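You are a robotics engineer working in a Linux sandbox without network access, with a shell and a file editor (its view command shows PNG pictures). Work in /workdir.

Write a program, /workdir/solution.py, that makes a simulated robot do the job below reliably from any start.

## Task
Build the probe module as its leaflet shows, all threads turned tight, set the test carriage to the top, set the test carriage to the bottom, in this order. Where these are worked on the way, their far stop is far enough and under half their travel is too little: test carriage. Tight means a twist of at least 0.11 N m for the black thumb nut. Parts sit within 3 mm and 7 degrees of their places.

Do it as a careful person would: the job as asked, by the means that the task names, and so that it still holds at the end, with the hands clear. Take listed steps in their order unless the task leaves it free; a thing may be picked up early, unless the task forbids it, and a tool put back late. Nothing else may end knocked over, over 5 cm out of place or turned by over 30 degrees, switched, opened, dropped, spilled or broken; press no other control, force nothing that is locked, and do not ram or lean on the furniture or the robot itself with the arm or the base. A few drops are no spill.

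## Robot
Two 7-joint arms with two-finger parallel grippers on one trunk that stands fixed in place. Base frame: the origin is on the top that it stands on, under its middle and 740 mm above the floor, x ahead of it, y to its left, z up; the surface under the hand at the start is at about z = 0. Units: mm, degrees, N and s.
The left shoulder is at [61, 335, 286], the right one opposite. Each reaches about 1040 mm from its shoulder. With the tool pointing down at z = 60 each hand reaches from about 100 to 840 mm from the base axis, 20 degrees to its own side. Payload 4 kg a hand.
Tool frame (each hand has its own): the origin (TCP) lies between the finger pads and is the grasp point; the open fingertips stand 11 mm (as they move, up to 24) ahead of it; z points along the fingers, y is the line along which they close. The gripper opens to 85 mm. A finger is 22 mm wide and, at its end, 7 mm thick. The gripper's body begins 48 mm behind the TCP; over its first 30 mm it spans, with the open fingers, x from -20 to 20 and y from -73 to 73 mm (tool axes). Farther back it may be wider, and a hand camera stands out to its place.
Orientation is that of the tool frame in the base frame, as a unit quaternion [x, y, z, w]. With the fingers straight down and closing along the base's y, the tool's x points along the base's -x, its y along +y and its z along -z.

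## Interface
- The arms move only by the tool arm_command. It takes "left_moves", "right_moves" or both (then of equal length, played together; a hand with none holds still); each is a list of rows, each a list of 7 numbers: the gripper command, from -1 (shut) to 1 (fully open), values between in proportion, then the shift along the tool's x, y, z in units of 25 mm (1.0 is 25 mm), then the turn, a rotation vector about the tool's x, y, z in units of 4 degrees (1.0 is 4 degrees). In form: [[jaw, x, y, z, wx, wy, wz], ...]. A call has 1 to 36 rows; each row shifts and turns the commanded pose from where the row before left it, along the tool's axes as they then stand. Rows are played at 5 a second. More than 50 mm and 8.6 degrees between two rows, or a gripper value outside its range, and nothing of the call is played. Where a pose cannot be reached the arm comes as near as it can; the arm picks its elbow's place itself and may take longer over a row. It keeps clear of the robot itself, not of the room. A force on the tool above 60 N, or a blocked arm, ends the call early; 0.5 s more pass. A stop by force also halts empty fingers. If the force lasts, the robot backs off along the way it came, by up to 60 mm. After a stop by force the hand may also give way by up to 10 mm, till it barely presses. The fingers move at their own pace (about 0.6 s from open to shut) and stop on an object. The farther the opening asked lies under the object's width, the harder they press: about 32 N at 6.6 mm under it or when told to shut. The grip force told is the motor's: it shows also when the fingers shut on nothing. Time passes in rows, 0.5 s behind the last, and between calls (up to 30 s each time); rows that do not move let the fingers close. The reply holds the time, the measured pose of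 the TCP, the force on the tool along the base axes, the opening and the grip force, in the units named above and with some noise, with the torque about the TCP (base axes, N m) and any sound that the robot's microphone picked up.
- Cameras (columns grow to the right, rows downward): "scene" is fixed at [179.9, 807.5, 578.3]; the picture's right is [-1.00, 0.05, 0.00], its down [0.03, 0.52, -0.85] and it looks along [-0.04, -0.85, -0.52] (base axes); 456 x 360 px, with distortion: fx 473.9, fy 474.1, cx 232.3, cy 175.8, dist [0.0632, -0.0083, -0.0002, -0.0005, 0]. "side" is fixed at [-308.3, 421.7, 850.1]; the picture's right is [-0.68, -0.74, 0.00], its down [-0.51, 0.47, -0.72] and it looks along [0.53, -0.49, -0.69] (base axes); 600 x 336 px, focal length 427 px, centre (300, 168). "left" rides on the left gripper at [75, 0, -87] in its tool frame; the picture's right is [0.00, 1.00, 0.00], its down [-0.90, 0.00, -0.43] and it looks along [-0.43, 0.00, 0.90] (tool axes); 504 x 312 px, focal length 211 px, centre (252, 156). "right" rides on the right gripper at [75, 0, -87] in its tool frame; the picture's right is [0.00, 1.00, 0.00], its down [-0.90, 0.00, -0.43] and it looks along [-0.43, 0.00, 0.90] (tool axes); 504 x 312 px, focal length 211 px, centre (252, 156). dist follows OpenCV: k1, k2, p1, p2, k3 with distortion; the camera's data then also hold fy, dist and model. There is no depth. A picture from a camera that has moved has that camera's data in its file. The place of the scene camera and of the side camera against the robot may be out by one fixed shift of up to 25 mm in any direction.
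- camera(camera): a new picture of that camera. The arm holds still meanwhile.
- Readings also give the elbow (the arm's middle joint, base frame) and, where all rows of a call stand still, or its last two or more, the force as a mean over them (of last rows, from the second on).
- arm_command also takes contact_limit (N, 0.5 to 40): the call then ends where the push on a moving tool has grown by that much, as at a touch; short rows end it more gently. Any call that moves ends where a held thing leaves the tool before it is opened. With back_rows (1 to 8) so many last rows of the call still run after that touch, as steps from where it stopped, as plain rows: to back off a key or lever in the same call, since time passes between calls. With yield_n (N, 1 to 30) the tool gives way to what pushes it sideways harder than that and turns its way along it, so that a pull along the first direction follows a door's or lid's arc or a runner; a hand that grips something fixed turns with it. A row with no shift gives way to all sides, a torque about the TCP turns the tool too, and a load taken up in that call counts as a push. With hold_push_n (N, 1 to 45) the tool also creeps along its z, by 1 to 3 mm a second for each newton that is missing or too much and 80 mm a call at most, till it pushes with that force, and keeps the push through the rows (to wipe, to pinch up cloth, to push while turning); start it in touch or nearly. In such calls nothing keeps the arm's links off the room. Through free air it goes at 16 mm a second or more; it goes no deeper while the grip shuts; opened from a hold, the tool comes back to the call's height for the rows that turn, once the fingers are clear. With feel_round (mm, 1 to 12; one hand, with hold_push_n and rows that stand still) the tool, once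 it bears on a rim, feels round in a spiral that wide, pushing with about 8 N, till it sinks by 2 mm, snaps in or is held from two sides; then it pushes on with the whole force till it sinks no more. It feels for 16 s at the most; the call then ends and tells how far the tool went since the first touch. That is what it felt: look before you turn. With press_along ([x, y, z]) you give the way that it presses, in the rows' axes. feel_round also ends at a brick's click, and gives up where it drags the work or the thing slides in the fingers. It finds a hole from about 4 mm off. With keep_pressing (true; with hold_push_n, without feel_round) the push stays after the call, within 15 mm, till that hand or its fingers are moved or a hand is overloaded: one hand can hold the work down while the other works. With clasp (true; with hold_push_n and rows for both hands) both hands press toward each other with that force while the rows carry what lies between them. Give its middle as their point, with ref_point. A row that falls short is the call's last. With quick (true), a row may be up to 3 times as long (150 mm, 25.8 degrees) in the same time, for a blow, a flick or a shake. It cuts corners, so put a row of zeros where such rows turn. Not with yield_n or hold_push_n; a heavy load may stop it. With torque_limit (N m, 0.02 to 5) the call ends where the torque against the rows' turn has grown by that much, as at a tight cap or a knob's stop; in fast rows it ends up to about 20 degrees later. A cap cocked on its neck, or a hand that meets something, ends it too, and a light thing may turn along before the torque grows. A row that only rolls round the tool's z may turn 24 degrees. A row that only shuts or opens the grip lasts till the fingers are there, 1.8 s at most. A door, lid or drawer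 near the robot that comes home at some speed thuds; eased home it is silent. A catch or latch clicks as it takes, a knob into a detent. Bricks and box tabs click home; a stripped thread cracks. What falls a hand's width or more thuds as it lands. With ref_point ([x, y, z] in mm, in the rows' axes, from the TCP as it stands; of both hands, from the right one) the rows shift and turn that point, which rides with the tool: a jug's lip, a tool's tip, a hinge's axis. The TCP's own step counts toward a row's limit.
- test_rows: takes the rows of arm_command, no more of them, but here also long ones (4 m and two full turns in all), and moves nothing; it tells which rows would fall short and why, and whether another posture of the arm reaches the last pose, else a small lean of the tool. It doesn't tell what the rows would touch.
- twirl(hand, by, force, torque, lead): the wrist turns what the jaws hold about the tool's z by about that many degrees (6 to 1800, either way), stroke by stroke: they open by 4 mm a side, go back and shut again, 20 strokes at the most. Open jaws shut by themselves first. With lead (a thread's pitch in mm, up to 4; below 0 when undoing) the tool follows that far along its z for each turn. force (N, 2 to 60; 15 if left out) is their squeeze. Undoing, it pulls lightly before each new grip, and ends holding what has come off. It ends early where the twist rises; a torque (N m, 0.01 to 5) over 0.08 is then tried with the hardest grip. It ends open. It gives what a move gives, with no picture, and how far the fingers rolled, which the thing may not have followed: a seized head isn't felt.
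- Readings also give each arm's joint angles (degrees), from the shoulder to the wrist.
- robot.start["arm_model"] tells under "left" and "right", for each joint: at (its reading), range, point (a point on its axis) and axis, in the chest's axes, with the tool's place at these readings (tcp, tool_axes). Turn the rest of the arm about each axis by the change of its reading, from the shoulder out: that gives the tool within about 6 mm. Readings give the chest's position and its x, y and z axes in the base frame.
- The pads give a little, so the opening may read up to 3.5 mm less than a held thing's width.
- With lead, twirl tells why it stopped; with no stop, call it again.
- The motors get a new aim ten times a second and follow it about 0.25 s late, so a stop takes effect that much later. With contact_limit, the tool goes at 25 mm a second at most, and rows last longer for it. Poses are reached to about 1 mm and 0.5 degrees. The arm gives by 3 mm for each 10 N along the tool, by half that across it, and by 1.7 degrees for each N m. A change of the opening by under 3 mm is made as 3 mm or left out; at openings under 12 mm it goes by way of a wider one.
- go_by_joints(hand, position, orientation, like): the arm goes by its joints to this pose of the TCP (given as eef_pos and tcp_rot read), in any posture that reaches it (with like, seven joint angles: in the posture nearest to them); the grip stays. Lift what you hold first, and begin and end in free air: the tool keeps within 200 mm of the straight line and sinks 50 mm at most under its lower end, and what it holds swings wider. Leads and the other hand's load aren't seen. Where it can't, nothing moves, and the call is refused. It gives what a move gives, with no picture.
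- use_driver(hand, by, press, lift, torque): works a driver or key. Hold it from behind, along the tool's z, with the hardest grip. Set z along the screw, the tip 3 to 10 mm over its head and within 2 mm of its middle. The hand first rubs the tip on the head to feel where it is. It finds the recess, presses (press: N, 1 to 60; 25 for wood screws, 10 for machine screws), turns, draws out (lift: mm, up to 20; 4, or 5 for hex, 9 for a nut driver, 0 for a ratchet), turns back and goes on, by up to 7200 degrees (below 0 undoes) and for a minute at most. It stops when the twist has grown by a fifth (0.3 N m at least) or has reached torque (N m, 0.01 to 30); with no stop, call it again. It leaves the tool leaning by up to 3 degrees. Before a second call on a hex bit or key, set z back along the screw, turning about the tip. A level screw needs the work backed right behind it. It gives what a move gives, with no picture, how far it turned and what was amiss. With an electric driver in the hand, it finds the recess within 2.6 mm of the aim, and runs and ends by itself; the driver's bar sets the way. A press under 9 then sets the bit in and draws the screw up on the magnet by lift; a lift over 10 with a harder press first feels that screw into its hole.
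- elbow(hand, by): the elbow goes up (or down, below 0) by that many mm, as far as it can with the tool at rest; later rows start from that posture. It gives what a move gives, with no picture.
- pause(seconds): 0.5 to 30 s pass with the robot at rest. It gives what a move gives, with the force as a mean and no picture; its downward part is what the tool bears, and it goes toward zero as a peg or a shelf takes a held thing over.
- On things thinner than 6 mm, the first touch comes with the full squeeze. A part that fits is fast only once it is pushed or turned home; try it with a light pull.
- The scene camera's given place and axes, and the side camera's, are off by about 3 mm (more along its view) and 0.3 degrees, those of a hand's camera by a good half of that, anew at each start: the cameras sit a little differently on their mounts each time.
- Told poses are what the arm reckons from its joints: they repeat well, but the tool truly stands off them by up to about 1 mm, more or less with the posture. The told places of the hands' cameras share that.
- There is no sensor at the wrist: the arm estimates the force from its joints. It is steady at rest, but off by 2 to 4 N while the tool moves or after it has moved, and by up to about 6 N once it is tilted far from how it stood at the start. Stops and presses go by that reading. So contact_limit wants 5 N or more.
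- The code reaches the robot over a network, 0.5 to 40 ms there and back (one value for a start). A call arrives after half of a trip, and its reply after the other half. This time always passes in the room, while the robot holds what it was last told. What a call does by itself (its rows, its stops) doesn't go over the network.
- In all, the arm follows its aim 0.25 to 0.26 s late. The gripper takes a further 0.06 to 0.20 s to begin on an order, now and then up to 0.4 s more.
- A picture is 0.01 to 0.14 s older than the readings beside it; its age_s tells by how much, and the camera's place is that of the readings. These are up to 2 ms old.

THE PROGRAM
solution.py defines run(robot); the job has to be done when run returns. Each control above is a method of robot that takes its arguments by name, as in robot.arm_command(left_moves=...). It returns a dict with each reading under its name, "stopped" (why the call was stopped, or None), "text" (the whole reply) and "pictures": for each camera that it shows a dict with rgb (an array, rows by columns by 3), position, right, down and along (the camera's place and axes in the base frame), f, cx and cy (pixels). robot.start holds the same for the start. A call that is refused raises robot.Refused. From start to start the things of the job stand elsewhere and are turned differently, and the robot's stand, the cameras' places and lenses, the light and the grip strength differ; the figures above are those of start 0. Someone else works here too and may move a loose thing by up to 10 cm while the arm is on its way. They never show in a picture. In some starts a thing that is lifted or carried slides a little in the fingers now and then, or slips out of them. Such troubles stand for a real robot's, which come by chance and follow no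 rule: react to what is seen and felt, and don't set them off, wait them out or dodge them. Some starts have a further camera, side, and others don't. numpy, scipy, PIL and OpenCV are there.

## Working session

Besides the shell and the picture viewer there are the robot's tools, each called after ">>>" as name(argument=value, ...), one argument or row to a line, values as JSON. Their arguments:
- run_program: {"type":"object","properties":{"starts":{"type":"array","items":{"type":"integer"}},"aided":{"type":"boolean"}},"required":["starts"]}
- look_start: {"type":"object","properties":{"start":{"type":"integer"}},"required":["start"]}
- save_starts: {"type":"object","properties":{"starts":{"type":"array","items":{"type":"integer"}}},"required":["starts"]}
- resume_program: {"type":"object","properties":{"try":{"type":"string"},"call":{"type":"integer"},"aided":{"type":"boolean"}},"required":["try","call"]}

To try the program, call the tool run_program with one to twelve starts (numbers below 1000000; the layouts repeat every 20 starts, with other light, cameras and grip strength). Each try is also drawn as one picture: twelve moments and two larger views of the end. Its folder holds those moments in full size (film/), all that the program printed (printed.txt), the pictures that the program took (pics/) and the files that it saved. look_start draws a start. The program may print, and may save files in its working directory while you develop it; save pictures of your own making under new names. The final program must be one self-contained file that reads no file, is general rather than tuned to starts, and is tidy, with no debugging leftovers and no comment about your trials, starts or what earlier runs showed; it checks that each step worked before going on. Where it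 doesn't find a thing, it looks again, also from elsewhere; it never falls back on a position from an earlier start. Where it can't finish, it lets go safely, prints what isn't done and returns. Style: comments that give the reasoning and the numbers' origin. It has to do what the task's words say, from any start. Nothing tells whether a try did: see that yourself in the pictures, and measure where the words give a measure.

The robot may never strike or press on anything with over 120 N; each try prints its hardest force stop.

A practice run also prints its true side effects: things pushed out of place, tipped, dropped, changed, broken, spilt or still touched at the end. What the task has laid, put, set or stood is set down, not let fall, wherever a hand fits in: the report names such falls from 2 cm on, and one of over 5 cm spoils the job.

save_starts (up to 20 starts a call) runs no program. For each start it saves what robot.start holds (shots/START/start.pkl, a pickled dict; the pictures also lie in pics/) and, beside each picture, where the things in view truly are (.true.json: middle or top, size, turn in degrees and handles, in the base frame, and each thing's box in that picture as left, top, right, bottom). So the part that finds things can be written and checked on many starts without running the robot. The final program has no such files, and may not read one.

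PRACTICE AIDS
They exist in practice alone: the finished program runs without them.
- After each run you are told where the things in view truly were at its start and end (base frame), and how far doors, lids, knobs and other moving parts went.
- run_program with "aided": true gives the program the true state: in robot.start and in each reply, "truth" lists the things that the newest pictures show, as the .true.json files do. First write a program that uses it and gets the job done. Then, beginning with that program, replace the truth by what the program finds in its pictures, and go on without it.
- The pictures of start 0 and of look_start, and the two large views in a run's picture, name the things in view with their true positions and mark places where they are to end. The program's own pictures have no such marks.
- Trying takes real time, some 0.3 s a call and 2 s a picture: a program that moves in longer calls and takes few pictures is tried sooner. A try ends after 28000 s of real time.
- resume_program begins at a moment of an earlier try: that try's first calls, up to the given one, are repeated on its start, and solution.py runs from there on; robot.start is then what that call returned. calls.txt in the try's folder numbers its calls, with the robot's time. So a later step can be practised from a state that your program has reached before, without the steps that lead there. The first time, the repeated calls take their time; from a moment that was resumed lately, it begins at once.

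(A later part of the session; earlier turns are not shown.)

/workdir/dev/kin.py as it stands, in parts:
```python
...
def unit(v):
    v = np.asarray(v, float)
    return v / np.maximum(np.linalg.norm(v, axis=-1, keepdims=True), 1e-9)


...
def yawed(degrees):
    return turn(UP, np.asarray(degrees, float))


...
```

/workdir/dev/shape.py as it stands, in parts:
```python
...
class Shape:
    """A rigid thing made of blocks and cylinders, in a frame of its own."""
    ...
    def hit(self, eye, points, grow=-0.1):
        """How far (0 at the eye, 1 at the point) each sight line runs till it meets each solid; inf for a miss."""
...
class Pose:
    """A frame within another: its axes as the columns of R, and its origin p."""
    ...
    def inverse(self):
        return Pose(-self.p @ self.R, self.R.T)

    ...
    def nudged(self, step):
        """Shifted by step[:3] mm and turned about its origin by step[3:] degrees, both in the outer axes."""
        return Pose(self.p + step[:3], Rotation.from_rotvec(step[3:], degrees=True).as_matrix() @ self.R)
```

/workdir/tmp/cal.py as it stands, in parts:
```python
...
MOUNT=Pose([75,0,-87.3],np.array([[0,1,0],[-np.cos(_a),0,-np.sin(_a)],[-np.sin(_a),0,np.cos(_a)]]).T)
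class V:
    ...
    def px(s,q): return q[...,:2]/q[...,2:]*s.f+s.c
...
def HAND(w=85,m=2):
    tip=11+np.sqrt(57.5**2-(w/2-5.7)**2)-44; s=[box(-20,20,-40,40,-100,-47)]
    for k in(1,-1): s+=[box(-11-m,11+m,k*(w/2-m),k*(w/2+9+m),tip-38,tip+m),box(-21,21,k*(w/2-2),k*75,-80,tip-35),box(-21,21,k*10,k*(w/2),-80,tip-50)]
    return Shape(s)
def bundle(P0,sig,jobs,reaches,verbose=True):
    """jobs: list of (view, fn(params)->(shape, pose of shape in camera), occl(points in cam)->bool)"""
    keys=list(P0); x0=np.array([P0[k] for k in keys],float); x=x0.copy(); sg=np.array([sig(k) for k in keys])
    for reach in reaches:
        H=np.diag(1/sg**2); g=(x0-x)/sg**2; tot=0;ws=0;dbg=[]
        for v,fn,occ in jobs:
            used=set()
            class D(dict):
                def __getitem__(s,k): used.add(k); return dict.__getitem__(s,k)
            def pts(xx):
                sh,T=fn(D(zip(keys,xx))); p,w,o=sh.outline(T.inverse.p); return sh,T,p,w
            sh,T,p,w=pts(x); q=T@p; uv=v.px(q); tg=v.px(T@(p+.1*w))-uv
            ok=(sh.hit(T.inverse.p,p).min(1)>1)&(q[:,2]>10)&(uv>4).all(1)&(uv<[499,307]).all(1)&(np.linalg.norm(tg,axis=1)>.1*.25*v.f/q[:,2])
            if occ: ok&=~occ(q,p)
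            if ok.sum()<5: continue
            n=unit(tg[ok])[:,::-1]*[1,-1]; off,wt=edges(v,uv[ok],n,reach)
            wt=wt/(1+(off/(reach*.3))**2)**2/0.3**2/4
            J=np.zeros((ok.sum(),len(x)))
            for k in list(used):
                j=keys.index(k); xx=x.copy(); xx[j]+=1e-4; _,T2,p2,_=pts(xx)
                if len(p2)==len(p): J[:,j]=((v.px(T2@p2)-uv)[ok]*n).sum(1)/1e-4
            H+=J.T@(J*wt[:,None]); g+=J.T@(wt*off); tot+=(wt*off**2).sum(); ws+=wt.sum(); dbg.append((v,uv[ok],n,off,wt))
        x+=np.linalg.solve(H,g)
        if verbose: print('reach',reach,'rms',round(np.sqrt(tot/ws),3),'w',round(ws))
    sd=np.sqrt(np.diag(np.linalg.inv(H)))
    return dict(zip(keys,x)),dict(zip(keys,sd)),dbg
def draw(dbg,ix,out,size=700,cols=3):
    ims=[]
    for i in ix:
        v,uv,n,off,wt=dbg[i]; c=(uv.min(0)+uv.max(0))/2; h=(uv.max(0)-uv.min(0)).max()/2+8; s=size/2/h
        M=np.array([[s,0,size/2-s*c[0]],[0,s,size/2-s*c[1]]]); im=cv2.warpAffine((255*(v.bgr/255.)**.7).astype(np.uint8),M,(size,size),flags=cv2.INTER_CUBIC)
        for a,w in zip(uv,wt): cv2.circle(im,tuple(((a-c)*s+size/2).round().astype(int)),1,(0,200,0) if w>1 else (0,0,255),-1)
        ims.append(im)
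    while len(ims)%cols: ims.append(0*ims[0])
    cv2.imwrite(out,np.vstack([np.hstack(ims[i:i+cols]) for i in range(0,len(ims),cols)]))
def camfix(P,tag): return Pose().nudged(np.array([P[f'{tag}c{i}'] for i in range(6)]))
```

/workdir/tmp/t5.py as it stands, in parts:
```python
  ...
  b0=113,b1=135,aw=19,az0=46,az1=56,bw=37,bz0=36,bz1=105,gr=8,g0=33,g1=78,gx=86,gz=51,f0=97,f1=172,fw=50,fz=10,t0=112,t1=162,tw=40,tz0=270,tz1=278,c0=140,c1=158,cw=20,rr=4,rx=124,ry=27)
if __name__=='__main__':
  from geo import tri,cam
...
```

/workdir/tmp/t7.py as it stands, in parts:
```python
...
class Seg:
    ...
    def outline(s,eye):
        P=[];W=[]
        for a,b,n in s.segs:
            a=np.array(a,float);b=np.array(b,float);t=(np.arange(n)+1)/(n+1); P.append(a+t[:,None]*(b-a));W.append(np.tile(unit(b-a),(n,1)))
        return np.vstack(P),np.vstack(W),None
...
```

View /workdir/tmp/a.png

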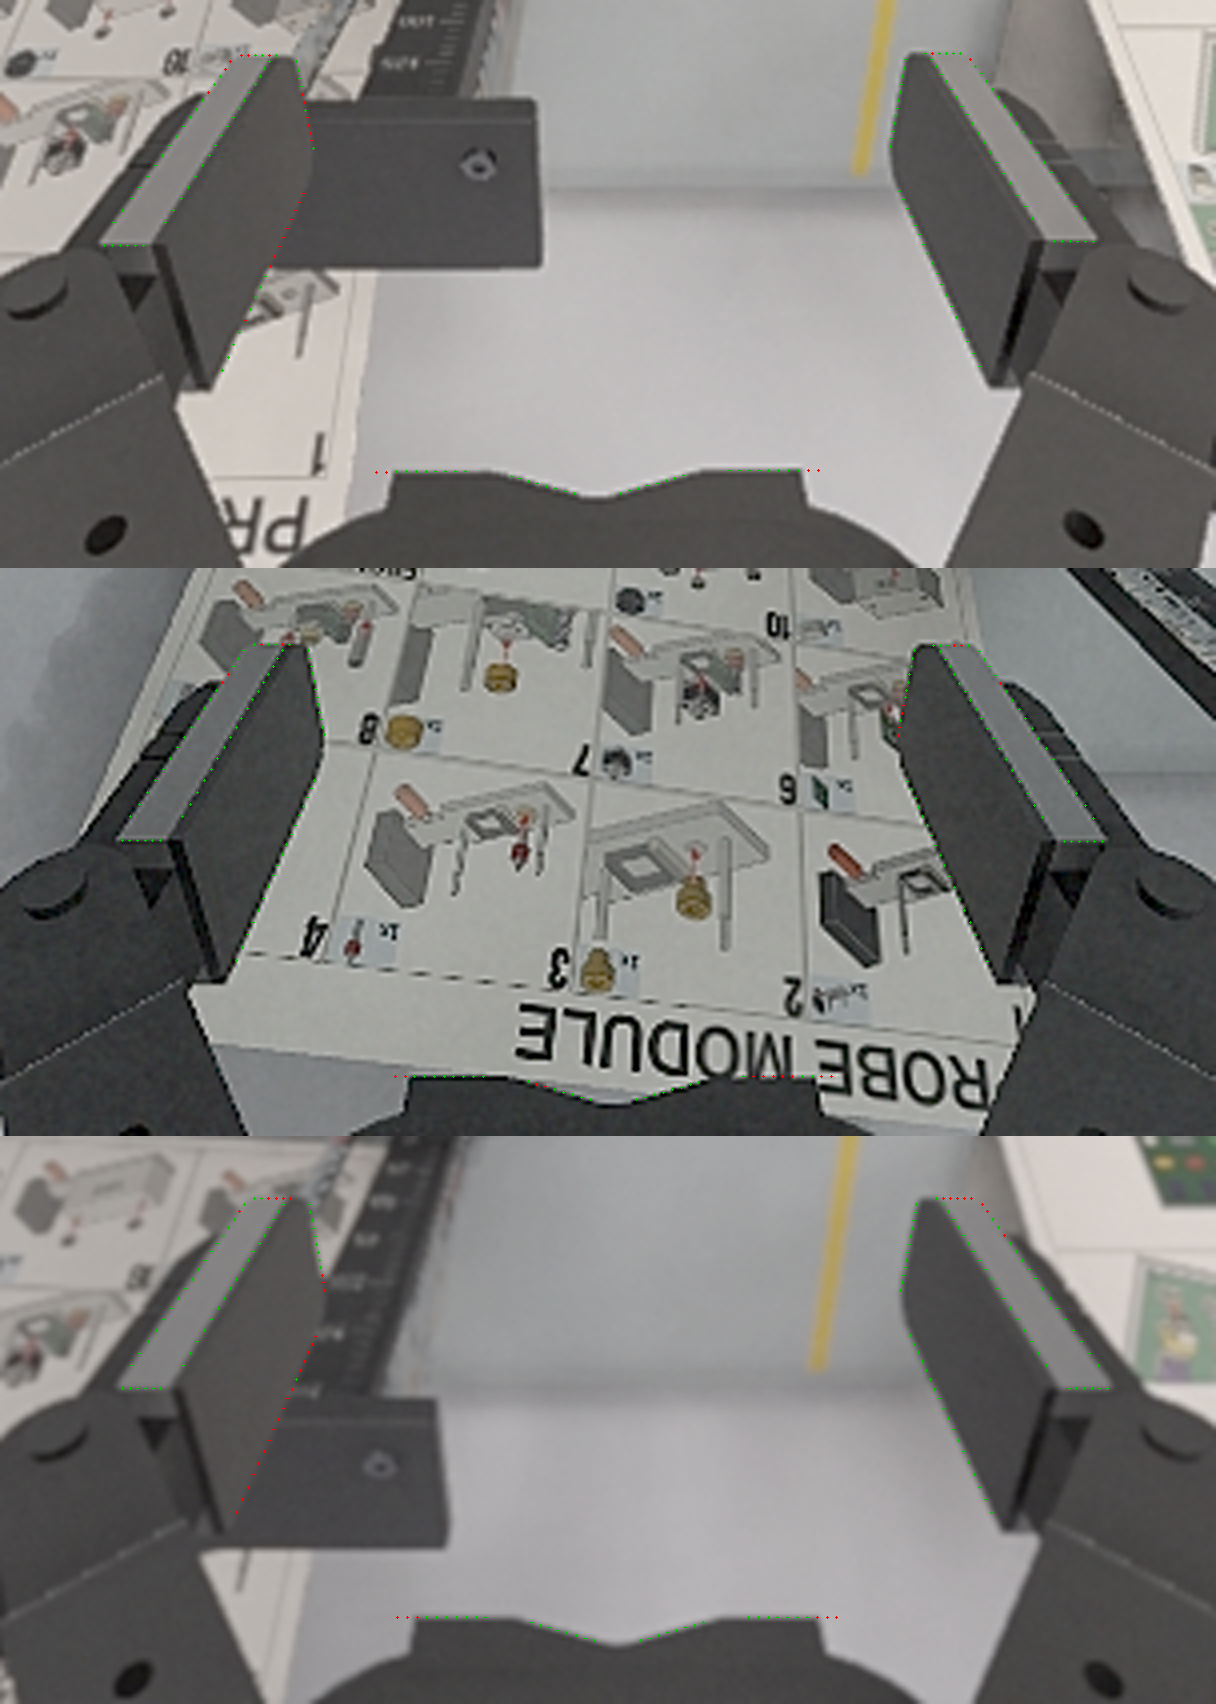

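```bash
cd /workdir/tmp; export OMP_NUM_THREADS=1 OPENBLAS_NUM_THREADS=1; cat > t8.py <<'E'
from t7 import *
def fingers(P):
    s=[]
    for k in (1,-1):
        s+=[((11,k*44,P['zt']),(11,k*49,P['zt']),4),
            ((-9,k*P['yi'],P['zt2']),(7,k*P['yi'],P['zt3']),10),
            ((-11,k*P['yi'],-24),(-11,k*P['yi2'],8),14),
            ((11,k*P['yl'],-24),(11,k*P['yl2'],7),14),
            ((11,k*P['yo'],-24),(11,k*P['yo2'],0),10),
            ((11,k*44.5,P['zb']),(11,k*49.5,P['zb']),6),
            ((12,k*8,P['pz']),(12,k*15,P['pz']),8),
            ((12,k*1,P['v0']),(12,k*7,P['v1']),6)]
    return Seg(s)
P=dict(yi=43,yi2=43,yo=49.7,yo2=49.6,yl=44.36,yl2=44.36,zb=-25.4,zt=8.7,zt2=12.3,zt3=12.3,pz=-48.6,v0=-50.4,v1=-48.8)
fs=sorted(glob.glob('../shots/*/pics/000_left.png')+glob.glob('../shots/*/pics/000_right.png'))
vs=[V(f) for f in fs]
def job(i):
    def fn(P):
        return fingers(P),(MOUNT@camfix(P,str(i))).inverse
    return (vs[i],fn,None)
ix=range(0,80)
for i in ix:
    for k in range(6): P[f'{i}c{k}']=0
sig=lambda k:(1.1 if int(k[-1])<3 else .12) if 'c' in k else 2.
Q,sd,dbg=bundle(P,sig,[job(i) for i in ix],[10,8,6,4,3,2,2,1.5])
print({k:round(float(v),2) for k,v in Q.items() if 'c' not in k})
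C=np.array([[Q[f'{i}c{k}'] for k in range(6)] for i in ix]); print(C.mean(0),C.std(0)); print(np.abs(C).max(0))
print(C[:2]); print(np.array([(d[4]>1).mean() for d in dbg]))
print([round(pickle.load(open(f'../shots/{i}/start.pkl','rb'))['left_gripper_width'],1) for i in range(20)])
E
time python t8.py
```

```text
reach 10 rms 1.714 w 13810
reach 8 rms 0.788 w 21433
reach 6 rms 0.458 w 23737
reach 4 rms 0.244 w 24823
reach 3 rms 0.18 w 24810
reach 2 rms 0.141 w 23849
reach 2 rms 0.139 w 23953
reach 1.5 rms 0.123 w 22695
{'yi': 42.91, 'yi2': 42.92, 'yo': 49.52, 'yo2': 49.51, 'yl': 44.26, 'yl2': 44.23, 'zb': -26.01, 'zt': 8.08, 'zt2': 11.6, 'zt3': 11.71, 'pz': -49.21, 'v0': -51.01, 'v1': -49.39}
[-0.16  0.04  0.04 -0.   -0.01 -0.  ] [0.96 0.88 1.77 0.04 0.05 0.07]
[1.99 1.77 6.04 0.09 0.12 0.21]
[[ 0.82  1.77 -0.33 -0.05  0.1   0.15]
 [-0.48  0.42  1.23 -0.06  0.01 -0.  ]]
[0.9  0.92 0.92 0.94 0.89 0.9  0.89 0.9  0.93 0.85 0.51 0.53 0.9  0.18 0.84 0.51 0.87 0.82 0.88 0.87 0.99 0.51 0.92 0.97 0.95 0.91 0.93 0.53 0.94 1.   0.98 0.51 0.86
 0.91 0.94 0.97 0.96 0.91 0.94 0.95 0.85 0.23 0.94 0.33 0.96 0.58 0.88 0.97 0.97 0.9  0.89 0.23 0.91 0.96 0.88 0.86 0.84 0.53 0.9  0.88 0.85 0.91 0.88 0.85 0.97 0.51
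 0.92 0.94 0.91 0.94 0.95 0.47 0.88 0.93 0.9  0.33 0.9  0.78 0.94 0.92]
[85.2, 85.3, 85.1, 85.1, 85.2, 85.0, 85.2, 85.0, 85.0, 85.3, 85.1, 85.2, 85.2, 85.2, 85.3, 85.3, 85.2, 85.1, 85.2, 85.1]
real	0m8.913s
user	0m8.284s
sys	0m0.518s
```

```bash
cd /workdir/tmp; export OMP_NUM_THREADS=1 OPENBLAS_NUM_THREADS=1; cat >> t8.py <<'E'
# coarse search first
def field(v):
    gx,gy=v.g; xx=(gx*gx).sum(2);yy=(gy*gy).sum(2);xy=(gx*gy).sum(2); e=xx+yy; s2=9*np.median(e)+4
    return np.dstack([(xx-yy)/(e+s2),2*xy/(e+s2)])
G=np.stack(np.meshgrid(np.arange(-4,4.1,.4),np.arange(-4,4.1,.4),np.arange(-6,6.1,1),indexing='ij'),-1).reshape(-1,3)
P={k:v for k,v in Q.items() if 'c' not in k}
p,w,_=fingers(P).outline(0); q=MOUNT.inverse@p; 
P0=dict(P)
for i in ix:
    v=vs[i]; F=field(v); t=unit(v.px(MOUNT.inverse@(p+.1*w))-v.px(q)); c2=np.stack([t[:,1]**2-t[:,0]**2,-2*t[:,0]*t[:,1]],1)
    uv=v.px(q[None]-G[:,None]).astype(np.float32); s=(cv2.remap(F,uv,None,cv2.INTER_LINEAR)*c2).sum(2).mean(1)
    k=s.argmax()
    for j in range(6): P0[f'{i}c{j}']=G[k,j] if j<3 else 0
    if i%8==0: print(i,G[k],s[k],C[i])
import cal
def bundle2(P0,start):
    # prior at zero, start elsewhere
    src=open('cal.py').read(); ns=dict(vars(cal)); exec(src[src.index('def bundle'):src.index('def draw')].replace("x=x0.copy();","x=np.array([START[k] for k in keys],float);"),ns); ns['START']=start
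    return ns['bundle'](P0,sig,[job(i) for i in ix],[3,2,2,1.5,1.5])
Q,sd,dbg=bundle2({k:(0 if 'c' in k else v) for k,v in P0.items()},P0)
print({k:round(float(v),2) for k,v in Q.items() if 'c' not in k})
C=np.array([[Q[f'{i}c{k}'] for k in range(6)] for i in ix]); print(C.mean(0),C.std(0)); print(np.abs(C).max(0))
print(C[:2]); print(np.array([(d[4]>1).mean() for d in dbg]))
E
time python t8.py | tail -26
```

```text
 0.91 0.94 0.97 0.96 0.91 0.94 0.95 0.85 0.23 0.94 0.33 0.96 0.58 0.88 0.97 0.97 0.9  0.89 0.23 0.91 0.96 0.88 0.86 0.84 0.53 0.9  0.88 0.85 0.91 0.88 0.85 0.97 0.51
 0.92 0.94 0.91 0.94 0.95 0.47 0.88 0.93 0.9  0.33 0.9  0.78 0.94 0.92]
[85.2, 85.3, 85.1, 85.1, 85.2, 85.0, 85.2, 85.0, 85.0, 85.3, 85.1, 85.2, 85.2, 85.2, 85.3, 85.3, 85.2, 85.1, 85.2, 85.1]
0 [0.8 2.  0. ] 0.8798635357380641 [ 0.82  1.77 -0.33 -0.05  0.1   0.15]
8 [-2. -0. -2.] 0.922356111574725 [-1.81  0.21 -1.68  0.01 -0.06 -0.02]
16 [ 0.8 -1.6  1. ] 0.8624853059544723 [ 0.69 -1.54  0.8   0.03  0.04 -0.07]
24 [-0.  -0.4  0. ] 0.939652025447285 [-0.19 -0.32  0.06 -0.03  0.07  0.12]
32 [-1.2 -0.  -2. ] 0.851946938209715 [-0.92  0.05 -2.18 -0.02 -0.03  0.04]
40 [-1.2  1.6 -1. ] 0.8872968921922745 [-1.23  1.6  -0.61 -0.03 -0.02  0.08]
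48 [ 0.4 -1.6  2. ] 0.9088819318813148 [ 0.49 -1.52  1.7   0.09  0.01 -0.06]
56 [-0.8  1.2  1. ] 0.85437976543342 [-0.89  0.91  0.91 -0.04  0.   -0.01]
64 [-0. -0. -1.] 0.9281289527212694 [ 0.05  0.16 -0.35  0.    0.04  0.1 ]
72 [-0.  -0.4  2. ] 0.8740505175733966 [ 0.12 -0.53  1.58 -0.01  0.01 -0.03]
reach 3 rms 0.353 w 20860
reach 2 rms 0.133 w 25845
reach 2 rms 0.128 w 26037
reach 1.5 rms 0.117 w 24736
reach 1.5 rms 0.117 w 24722
{'yi': 42.84, 'yi2': 42.85, 'yo': 49.43, 'yo2': 49.41, 'yl': 44.18, 'yl2': 44.15, 'zb': -26.46, 'zt': 7.57, 'zt2': 11.13, 'zt3': 11.24, 'pz': -49.61, 'v0': -51.41, 'v1': -49.79}
[-0.17  0.06  0.04 -0.   -0.01 -0.  ] [1.04 1.03 1.97 0.04 0.05 0.07]
[2.47 2.28 5.79 0.09 0.11 0.2 ]
[[ 0.81  2.01 -0.57 -0.05  0.1   0.15]
 [-0.48  0.67  0.99 -0.06  0.01 -0.01]]
[0.88 0.92 0.91 0.93 0.88 0.87 0.89 0.89 0.93 0.84 0.95 0.94 0.89 0.95 0.83 0.89 0.87 0.81 0.88 0.87 0.97 0.96 0.92 0.96 0.94 0.9  0.93 0.94 0.93 0.99 0.98 0.92 0.85
 0.92 0.93 0.97 0.96 0.92 0.91 0.94 0.82 0.91 0.94 0.78 0.97 0.91 0.89 0.95 0.96 0.89 0.88 0.97 0.92 0.97 0.88 0.86 0.84 0.94 0.88 0.88 0.82 0.92 0.85 0.85 0.96 0.9
 0.91 0.93 0.89 0.94 0.94 0.91 0.87 0.93 0.9  0.9  0.88 0.79 0.95 0.9 ]
real	0m18.727s
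user	0m16.980s
sys	0m1.189s
```

```bash
cd /workdir/tmp; export OMP_NUM_THREADS=1 OPENBLAS_NUM_THREADS=1; cat > t9.py <<'E'
from cal import *
import sys
FIX={'left':[0.81,2.01,-0.57,-0.05,0.1,0.15],'right':[-0.48,0.67,0.99,-0.06,0.01,-0.01]}
vs=[V(f) for f in sorted(glob.glob('../runs/003_start0/pics/*_left.png')+glob.glob('../runs/003_start0/pics/*_right.png'))]
for v in vs: v.cam=v.tool@MOUNT@Pose().nudged(np.array(FIX[v.arm]))
T={t['name']+str(i):t for i,t in enumerate(json.load(open('../shots/0/pics/000_left.true.json'))['things'])}
H=HAND()
def near(c,dmax=260):
    out=[]
    for v in vs:
        q=v.cam.inverse@np.array(c,float); uv=v.px(q)
        if q[2]>0 and np.linalg.norm(q)<dmax and 15<uv[0]<490 and 15<uv[1]<280 and H.hit(MOUNT.p,(v.tool.inverse@np.array([c],float))).min()>1: out.append((np.linalg.norm(q),v,uv))
    return sorted(out,key=lambda a:a[0])
if __name__=='__main__':
  rows=[]
  for k,t in list(T.items())[:11]:
    o=near(t['centre'],330); print(k,[(v.name[-13:-4],round(d)) for d,v,uv in o]); ims=[]
    if 'cover' in k: continue
    for d,v,uv in o[:7]:
        s=250/(max(t['size'])*1.35*v.f/d); M=np.array([[s,0,125-s*uv[0]],[0,s,125-s*uv[1]]])
        im=cv2.warpAffine((255*(v.bgr/255.)**.7).astype(np.uint8),M,(250,250),flags=cv2.INTER_CUBIC); cv2.putText(im,v.name[-13:-4],(2,12),0,.4,(0,0,255)); ims.append(im)
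    while len(ims)<7: ims.append(np.zeros((250,250,3),np.uint8))
    rows.append(np.hstack(ims))
  cv2.imwrite('a.png',np.vstack(rows[:5])); cv2.imwrite('b.png',np.vstack(rows[5:]))
E
python t9.py
```

```text
brass guide bush0 [('/010_left', 324)]
red probe plunger1 [('/026_left', 150), ('/032_left', 163), ('/030_left', 164), ('/028_left', 173), ('/021_left', 255), ('/005_left', 270), ('/010_left', 283), ('/038_left', 284), ('/036_left', 284), ('/003_left', 319)]
blue coil spring2 [('/032_left', 157), ('/030_left', 158), ('/021_left', 271), ('/038_left', 297), ('/036_left', 298)]
green sensor board3 [('/023_left', 146), ('/026_left', 155), ('/028_left', 161), ('/021_left', 252), ('/008_left', 285), ('/010_left', 295)]
small square motor4 [('056_right', 159), ('059_right', 159), ('069_right', 213), ('071_right', 220), ('061_right', 226), ('066_right', 227), ('063_right', 227), ('054_right', 248), ('051_right', 257), ('/008_left', 325)]
spacer tube5 [('059_right', 208), ('069_right', 244), ('066_right', 248), ('071_right', 252), ('054_right', 266), ('/008_left', 281), ('/015_left', 320)]
spacer tube6 [('059_right', 131), ('056_right', 173), ('061_right', 177), ('063_right', 177), ('054_right', 242), ('051_right', 277)]
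white module cover7 [('063_right', 174), ('061_right', 174), ('054_right', 286), ('051_right', 318)]
yellow encoder wheel8 [('046_right', 141), ('049_right', 141), ('044_right', 205), ('069_right', 211), ('071_right', 217), ('056_right', 223), ('059_right', 228), ('066_right', 232), ('051_right', 255), ('/005_left', 286), ('/012_left', 311), ('/003_left', 328)]
black thumb nut9 [('/023_left', 183), ('/015_left', 206), ('/012_left', 215), ('049_right', 239), ('/008_left', 252), ('/010_left', 257), ('/005_left', 262), ('/003_left', 294), ('/021_left', 303), ('051_right', 315), ('069_right', 326), ('066_right', 329), ('071_right', 330)]
black thumb nut10 [('049_right', 139), ('046_right', 140), ('044_right', 204), ('069_right', 226), ('071_right', 232), ('066_right', 241), ('059_right', 251), ('051_right', 254), ('/005_left', 261), ('/012_left', 275), ('/008_left', 282), ('/015_left', 296), ('/003_left', 306)]
```

View /workdir/tmp/a.png

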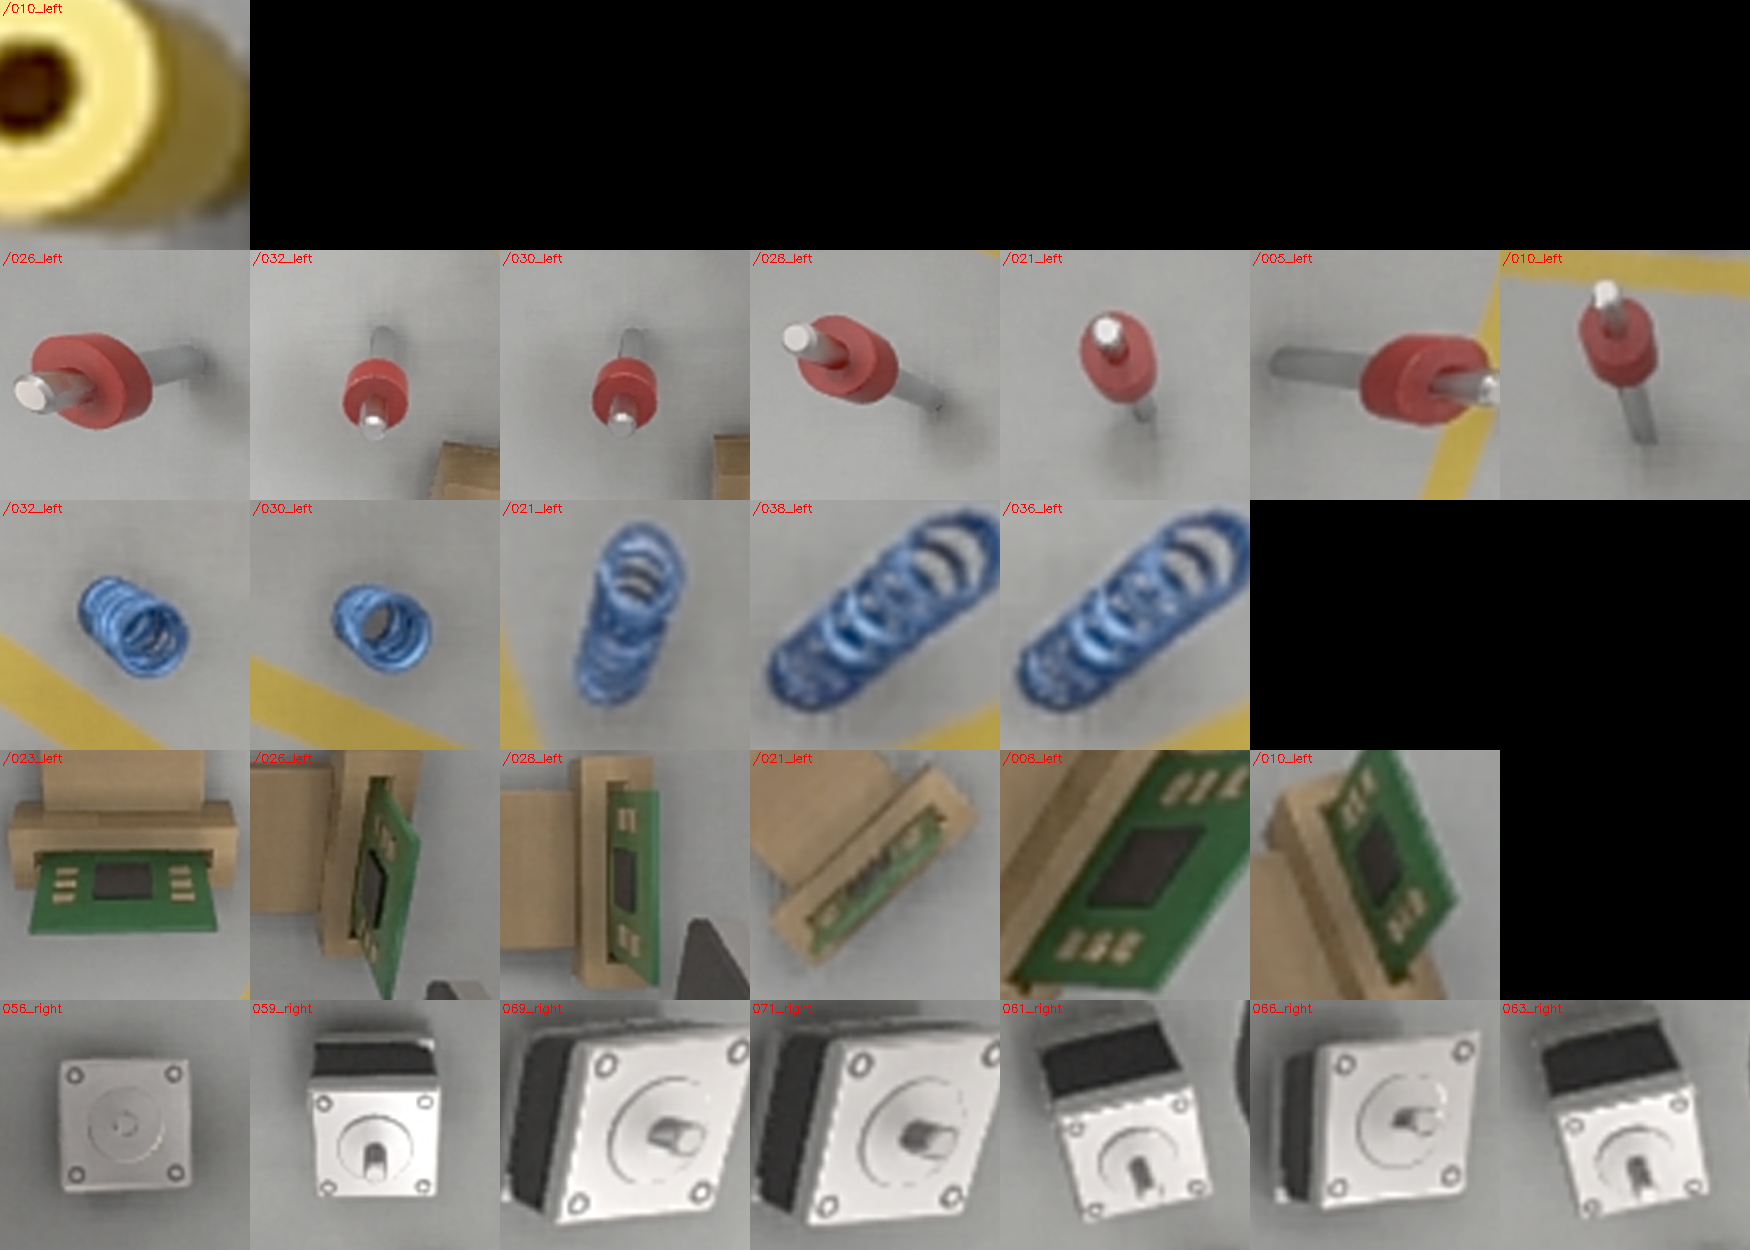

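View /workdir/tmp/b.png

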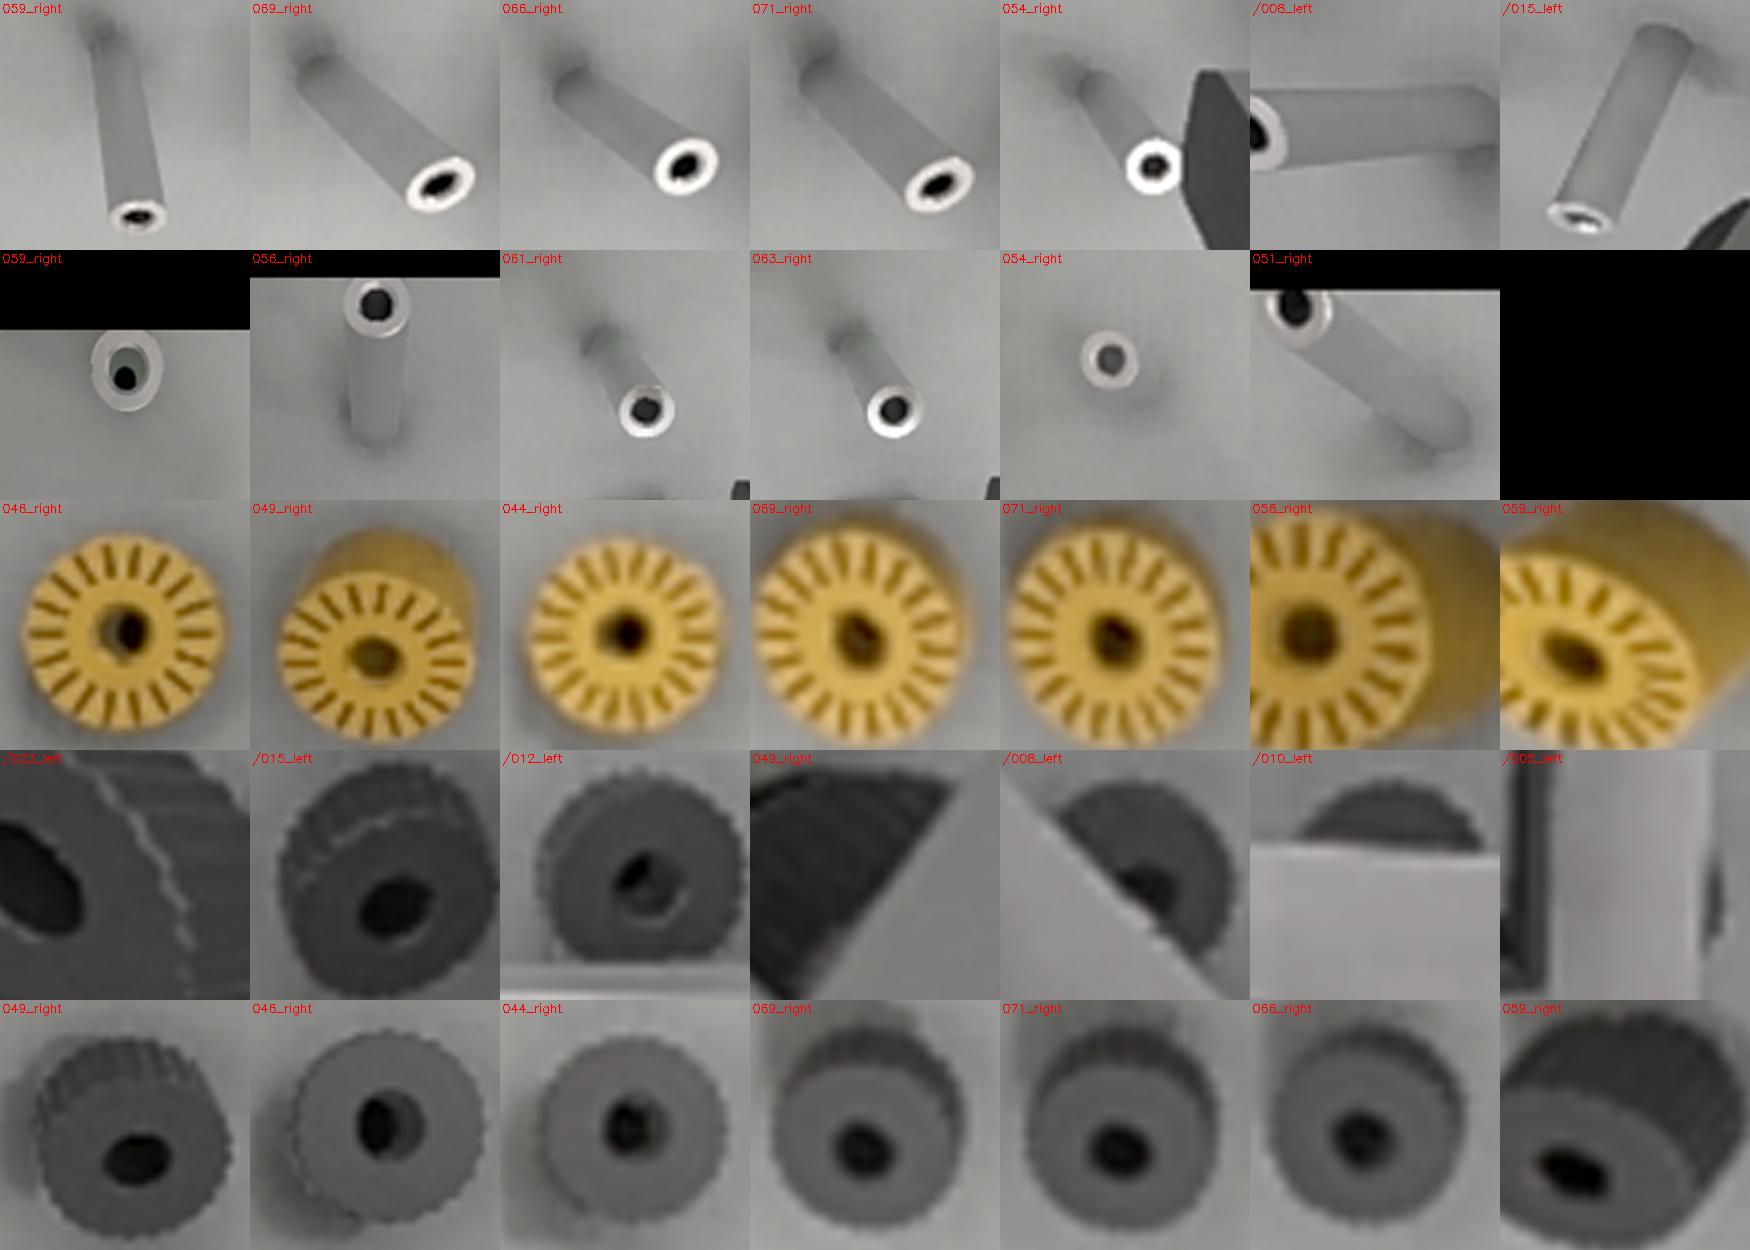

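```bash
cd /workdir/tmp; export OMP_NUM_THREADS=1 OPENBLAS_NUM_THREADS=1; cat > t10.py <<'E'
from t9 import *
def Sh(s): return Shape(s,1.5)
M={'brass':(dict(r=11,r2=6.8,h=20,z1=8,b=4.2),lambda P:[rod(P['r'],P['z1'],P['h'],bore=P['b']),rod(P['r2'],0,P['z1'])]),
 'red':(dict(r=9,z0=34,z1=44,h=56,r2=3.8,r3=3.2),lambda P:[rod(P['r'],P['z0'],P['z1']),rod(P['r2'],0,P['z0']),rod(P['r3'],P['z1'],P['h'])]),
 'blue':(dict(r=6,h=34,b=4.5),lambda P:[rod(P['r'],0,P['h'],bore=P['b'])]),
 'small':(dict(a=14,h=30,z0=4,z1=26,r=2.5,t=42,rb=8),lambda P:[box(-P['a'],P['a'],-P['a'],P['a'],P['z0'],P['z1']),box(-P['a'],P['a'],-P['a'],P['a'],P['z1'],P['h']),rod(P['r'],P['h'],P['t']),rod(P['rb'],P['h'],P['h']+.5)]),
 'spacer':(dict(r=7.5,h=58,b=3.6),lambda P:[rod(P['r'],0,P['h'],bore=P['b'])]),
 'white':(dict(a=28,b=62,h=61,d=49,r=3.6),lambda P:[box(-P['a'],P['a'],-P['b'],P['b'],0,P['h']),rod(P['r'],P['h']-.01,P['h']+.01,at=(0,P['d'])),rod(P['r'],P['h']-.01,P['h']+.01,at=(0,-P['d']))]),
 'yellow enc':(dict(r=10.5,h=12,b=2.8),lambda P:[rod(P['r'],0,P['h'],bore=P['b'])]),
 'black':(dict(r=10,h=14,b=3.4),lambda P:[rod(P['r'],0,P['h'],bore=P['b'])]),
 'green':(dict(a=18,t=1,h=40,ca=6,c0=16,c1=28,ct=3.5, s=-1.5,ha=25,hb=6,hh=14,ba=16,bz=4,k0=50,k1=88,ka=19,kz=24,kr=5,ky=69,sa=19,sb=1.7),
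   lambda P:[box(-P['a'],P['a'],-P['t'],P['t'],1,P['h']),box(-P['ca'],P['ca'],-P['ct'],0,P['c0'],P['c1']),box(-P['ha'],P['ha'],-P['hb'],P['hb'],0,P['hh'],well=(P['sa'],P['sb'])),
   box(-P['ba'],P['ba'],-P['k0'],-P['hb'],0,P['bz']),box(-P['ka'],P['ka'],-P['k1'],-P['k0'],0,P['kz']),rod(P['kr'],P['kz']-.01,P['kz']+.01,at=(0,-P['ky']))])}
ims=[];out={}
for k,t in list(T.items())[:11]:
    key=[m for m in M if k.startswith(m)][0]; P,f=M[key]; P=dict(P,X=t['centre'][0],Y=t['centre'][1],yaw=t['yaw'])
    o=near(t['centre'],400 if key in('brass','white') else 290)
    if key=='brass': o+=[(0,v,0) for v in vs if v.name[-12:-9] in('030','021','036','038')]
    if key=='green':
        h=T['wooden parts holder13']; print(yawed(t['yaw']*1.).T@(np.array(h['centre'])-t['centre']))
        if (yawed(t['yaw']*1.).T@(np.array(h['centre'])-t['centre']))[1]>0: P['yaw']+=180
    def job(i,v):
        def fn(P):
            return Sh(f(P)),v.cam.inverse@Pose([P['X']+P[f'dx{i}'],P['Y']+P[f'dy{i}'],P['Z']],yawed(P['yaw']*1.))
        return (v,fn,lambda q,p:H.hit(MOUNT.p,MOUNT@q).min(1)<1)
    P['Z']=0
    for i in range(len(o)): P[f'dx{i}']=P[f'dy{i}']=0
    sig=lambda k:.3 if k[:2] in('dx','dy') else .6 if k=='Z' else .3 if k=='h' else 3
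    Q,sd,dbg=bundle(P,sig,[job(i,v) for i,(d,v,uv) in enumerate(o)],[4,4,3,3,2,2,1.5,1.5],False)
    print(k,t['centre'],' '.join(f'{a}={b:.1f}({sd[a]:.1f})' for a,b in Q.items() if a[:2] not in('dx','dy')))
    dbg.sort(key=lambda d:-np.ptp(d[1],axis=0).prod()); draw(dbg,range(min(4,len(dbg))),'c.png',380,4); ims.append(cv2.imread('c.png'))
cv2.imwrite('a.png',np.vstack([ims[i] for i in(0,1,3,4,7)]))
E
python t10.py
```

```text
brass guide bush0 [92.0, 116.0, 10.0] r=10.6(0.1) r2=6.6(0.2) h=19.9(0.2) z1=9.9(0.3) b=4.4(0.1) X=92.4(0.3) Y=116.8(0.2) yaw=-79.0(3.0) Z=0.2(0.3)
red probe plunger1 [244.0, 233.0, 28.0] r=8.7(0.0) z0=35.2(0.3) z1=44.6(0.3) h=55.7(0.3) r2=3.8(0.0) r3=3.3(0.0) X=244.5(0.1) Y=233.6(0.1) yaw=-174.0(3.0) Z=-0.5(0.3)
blue coil spring2 [250.0, 306.0, 17.0] r=6.1(0.1) h=33.9(0.3) b=4.8(0.1) X=249.8(0.2) Y=306.3(0.2) yaw=58.0(3.0) Z=-0.0(0.4)
[ -0.37 -44.38  -8.  ]
green sensor board3 [382.0, 229.0, 20.0] a=18.1(0.1) t=0.0(0.0) h=40.3(0.2) ca=6.0(0.2) c0=15.2(0.4) c1=23.7(0.6) ct=3.4(0.2) s=-1.5(3.0) ha=25.1(0.1) hb=7.8(0.1) hh=13.6(0.2) ba=17.8(0.1) bz=5.1(0.2) k0=50.3(0.3) k1=87.8(0.2) ka=17.9(0.0) kz=23.4(0.2) kr=5.3(0.4) ky=67.7(0.4) sa=19.8(0.1) sb=2.5(0.1) X=382.0(0.2) Y=228.8(0.1) yaw=-67.2(0.0) Z=0.3(0.3)
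small square motor4 [163.0, -124.0, 21.0] a=13.3(0.0) h=30.2(0.3) z0=5.2(0.3) z1=23.5(0.3) r=2.4(0.1) t=41.7(0.3) rb=8.4(0.0) X=162.8(0.1) Y=-124.1(0.1) yaw=91.4(0.1) Z=0.7(0.3)
spacer tube5 [135.0, -43.0, 29.0] r=7.4(0.0) h=57.9(0.2) b=3.7(0.1) X=135.1(0.2) Y=-42.9(0.2) yaw=-44.0(3.0) Z=-0.4(0.3)
spacer tube6 [163.0, -208.0, 29.0] r=7.4(0.0) h=57.9(0.2) b=3.8(0.1) X=162.8(0.1) Y=-207.5(0.1) yaw=21.0(3.0) Z=-0.2(0.3)
white module cover7 [230.0, -303.0, 30.0] a=28.0(0.1) b=62.4(0.5) h=60.6(0.2) d=49.4(0.5) r=3.7(0.0) X=229.8(0.3) Y=-303.4(0.5) yaw=149.2(0.0) Z=-0.1(0.3)
yellow encoder wheel8 [302.0, -105.0, 6.0] r=10.5(0.0) h=11.1(0.1) b=2.7(0.1) X=302.8(0.1) Y=-104.7(0.1) yaw=110.0(3.0) Z=0.1(0.2)
black thumb nut9 [355.0, 86.0, 7.0] r=9.6(0.0) h=14.0(0.2) b=3.2(0.1) X=355.3(0.2) Y=86.3(0.1) yaw=80.0(3.0) Z=0.1(0.3)
black thumb nut10 [300.0, -56.0, 7.0] r=9.7(0.0) h=13.7(0.3) b=3.1(0.1) X=300.1(0.1) Y=-56.1(0.1) yaw=-7.0(3.0) Z=-0.6(0.3)
```

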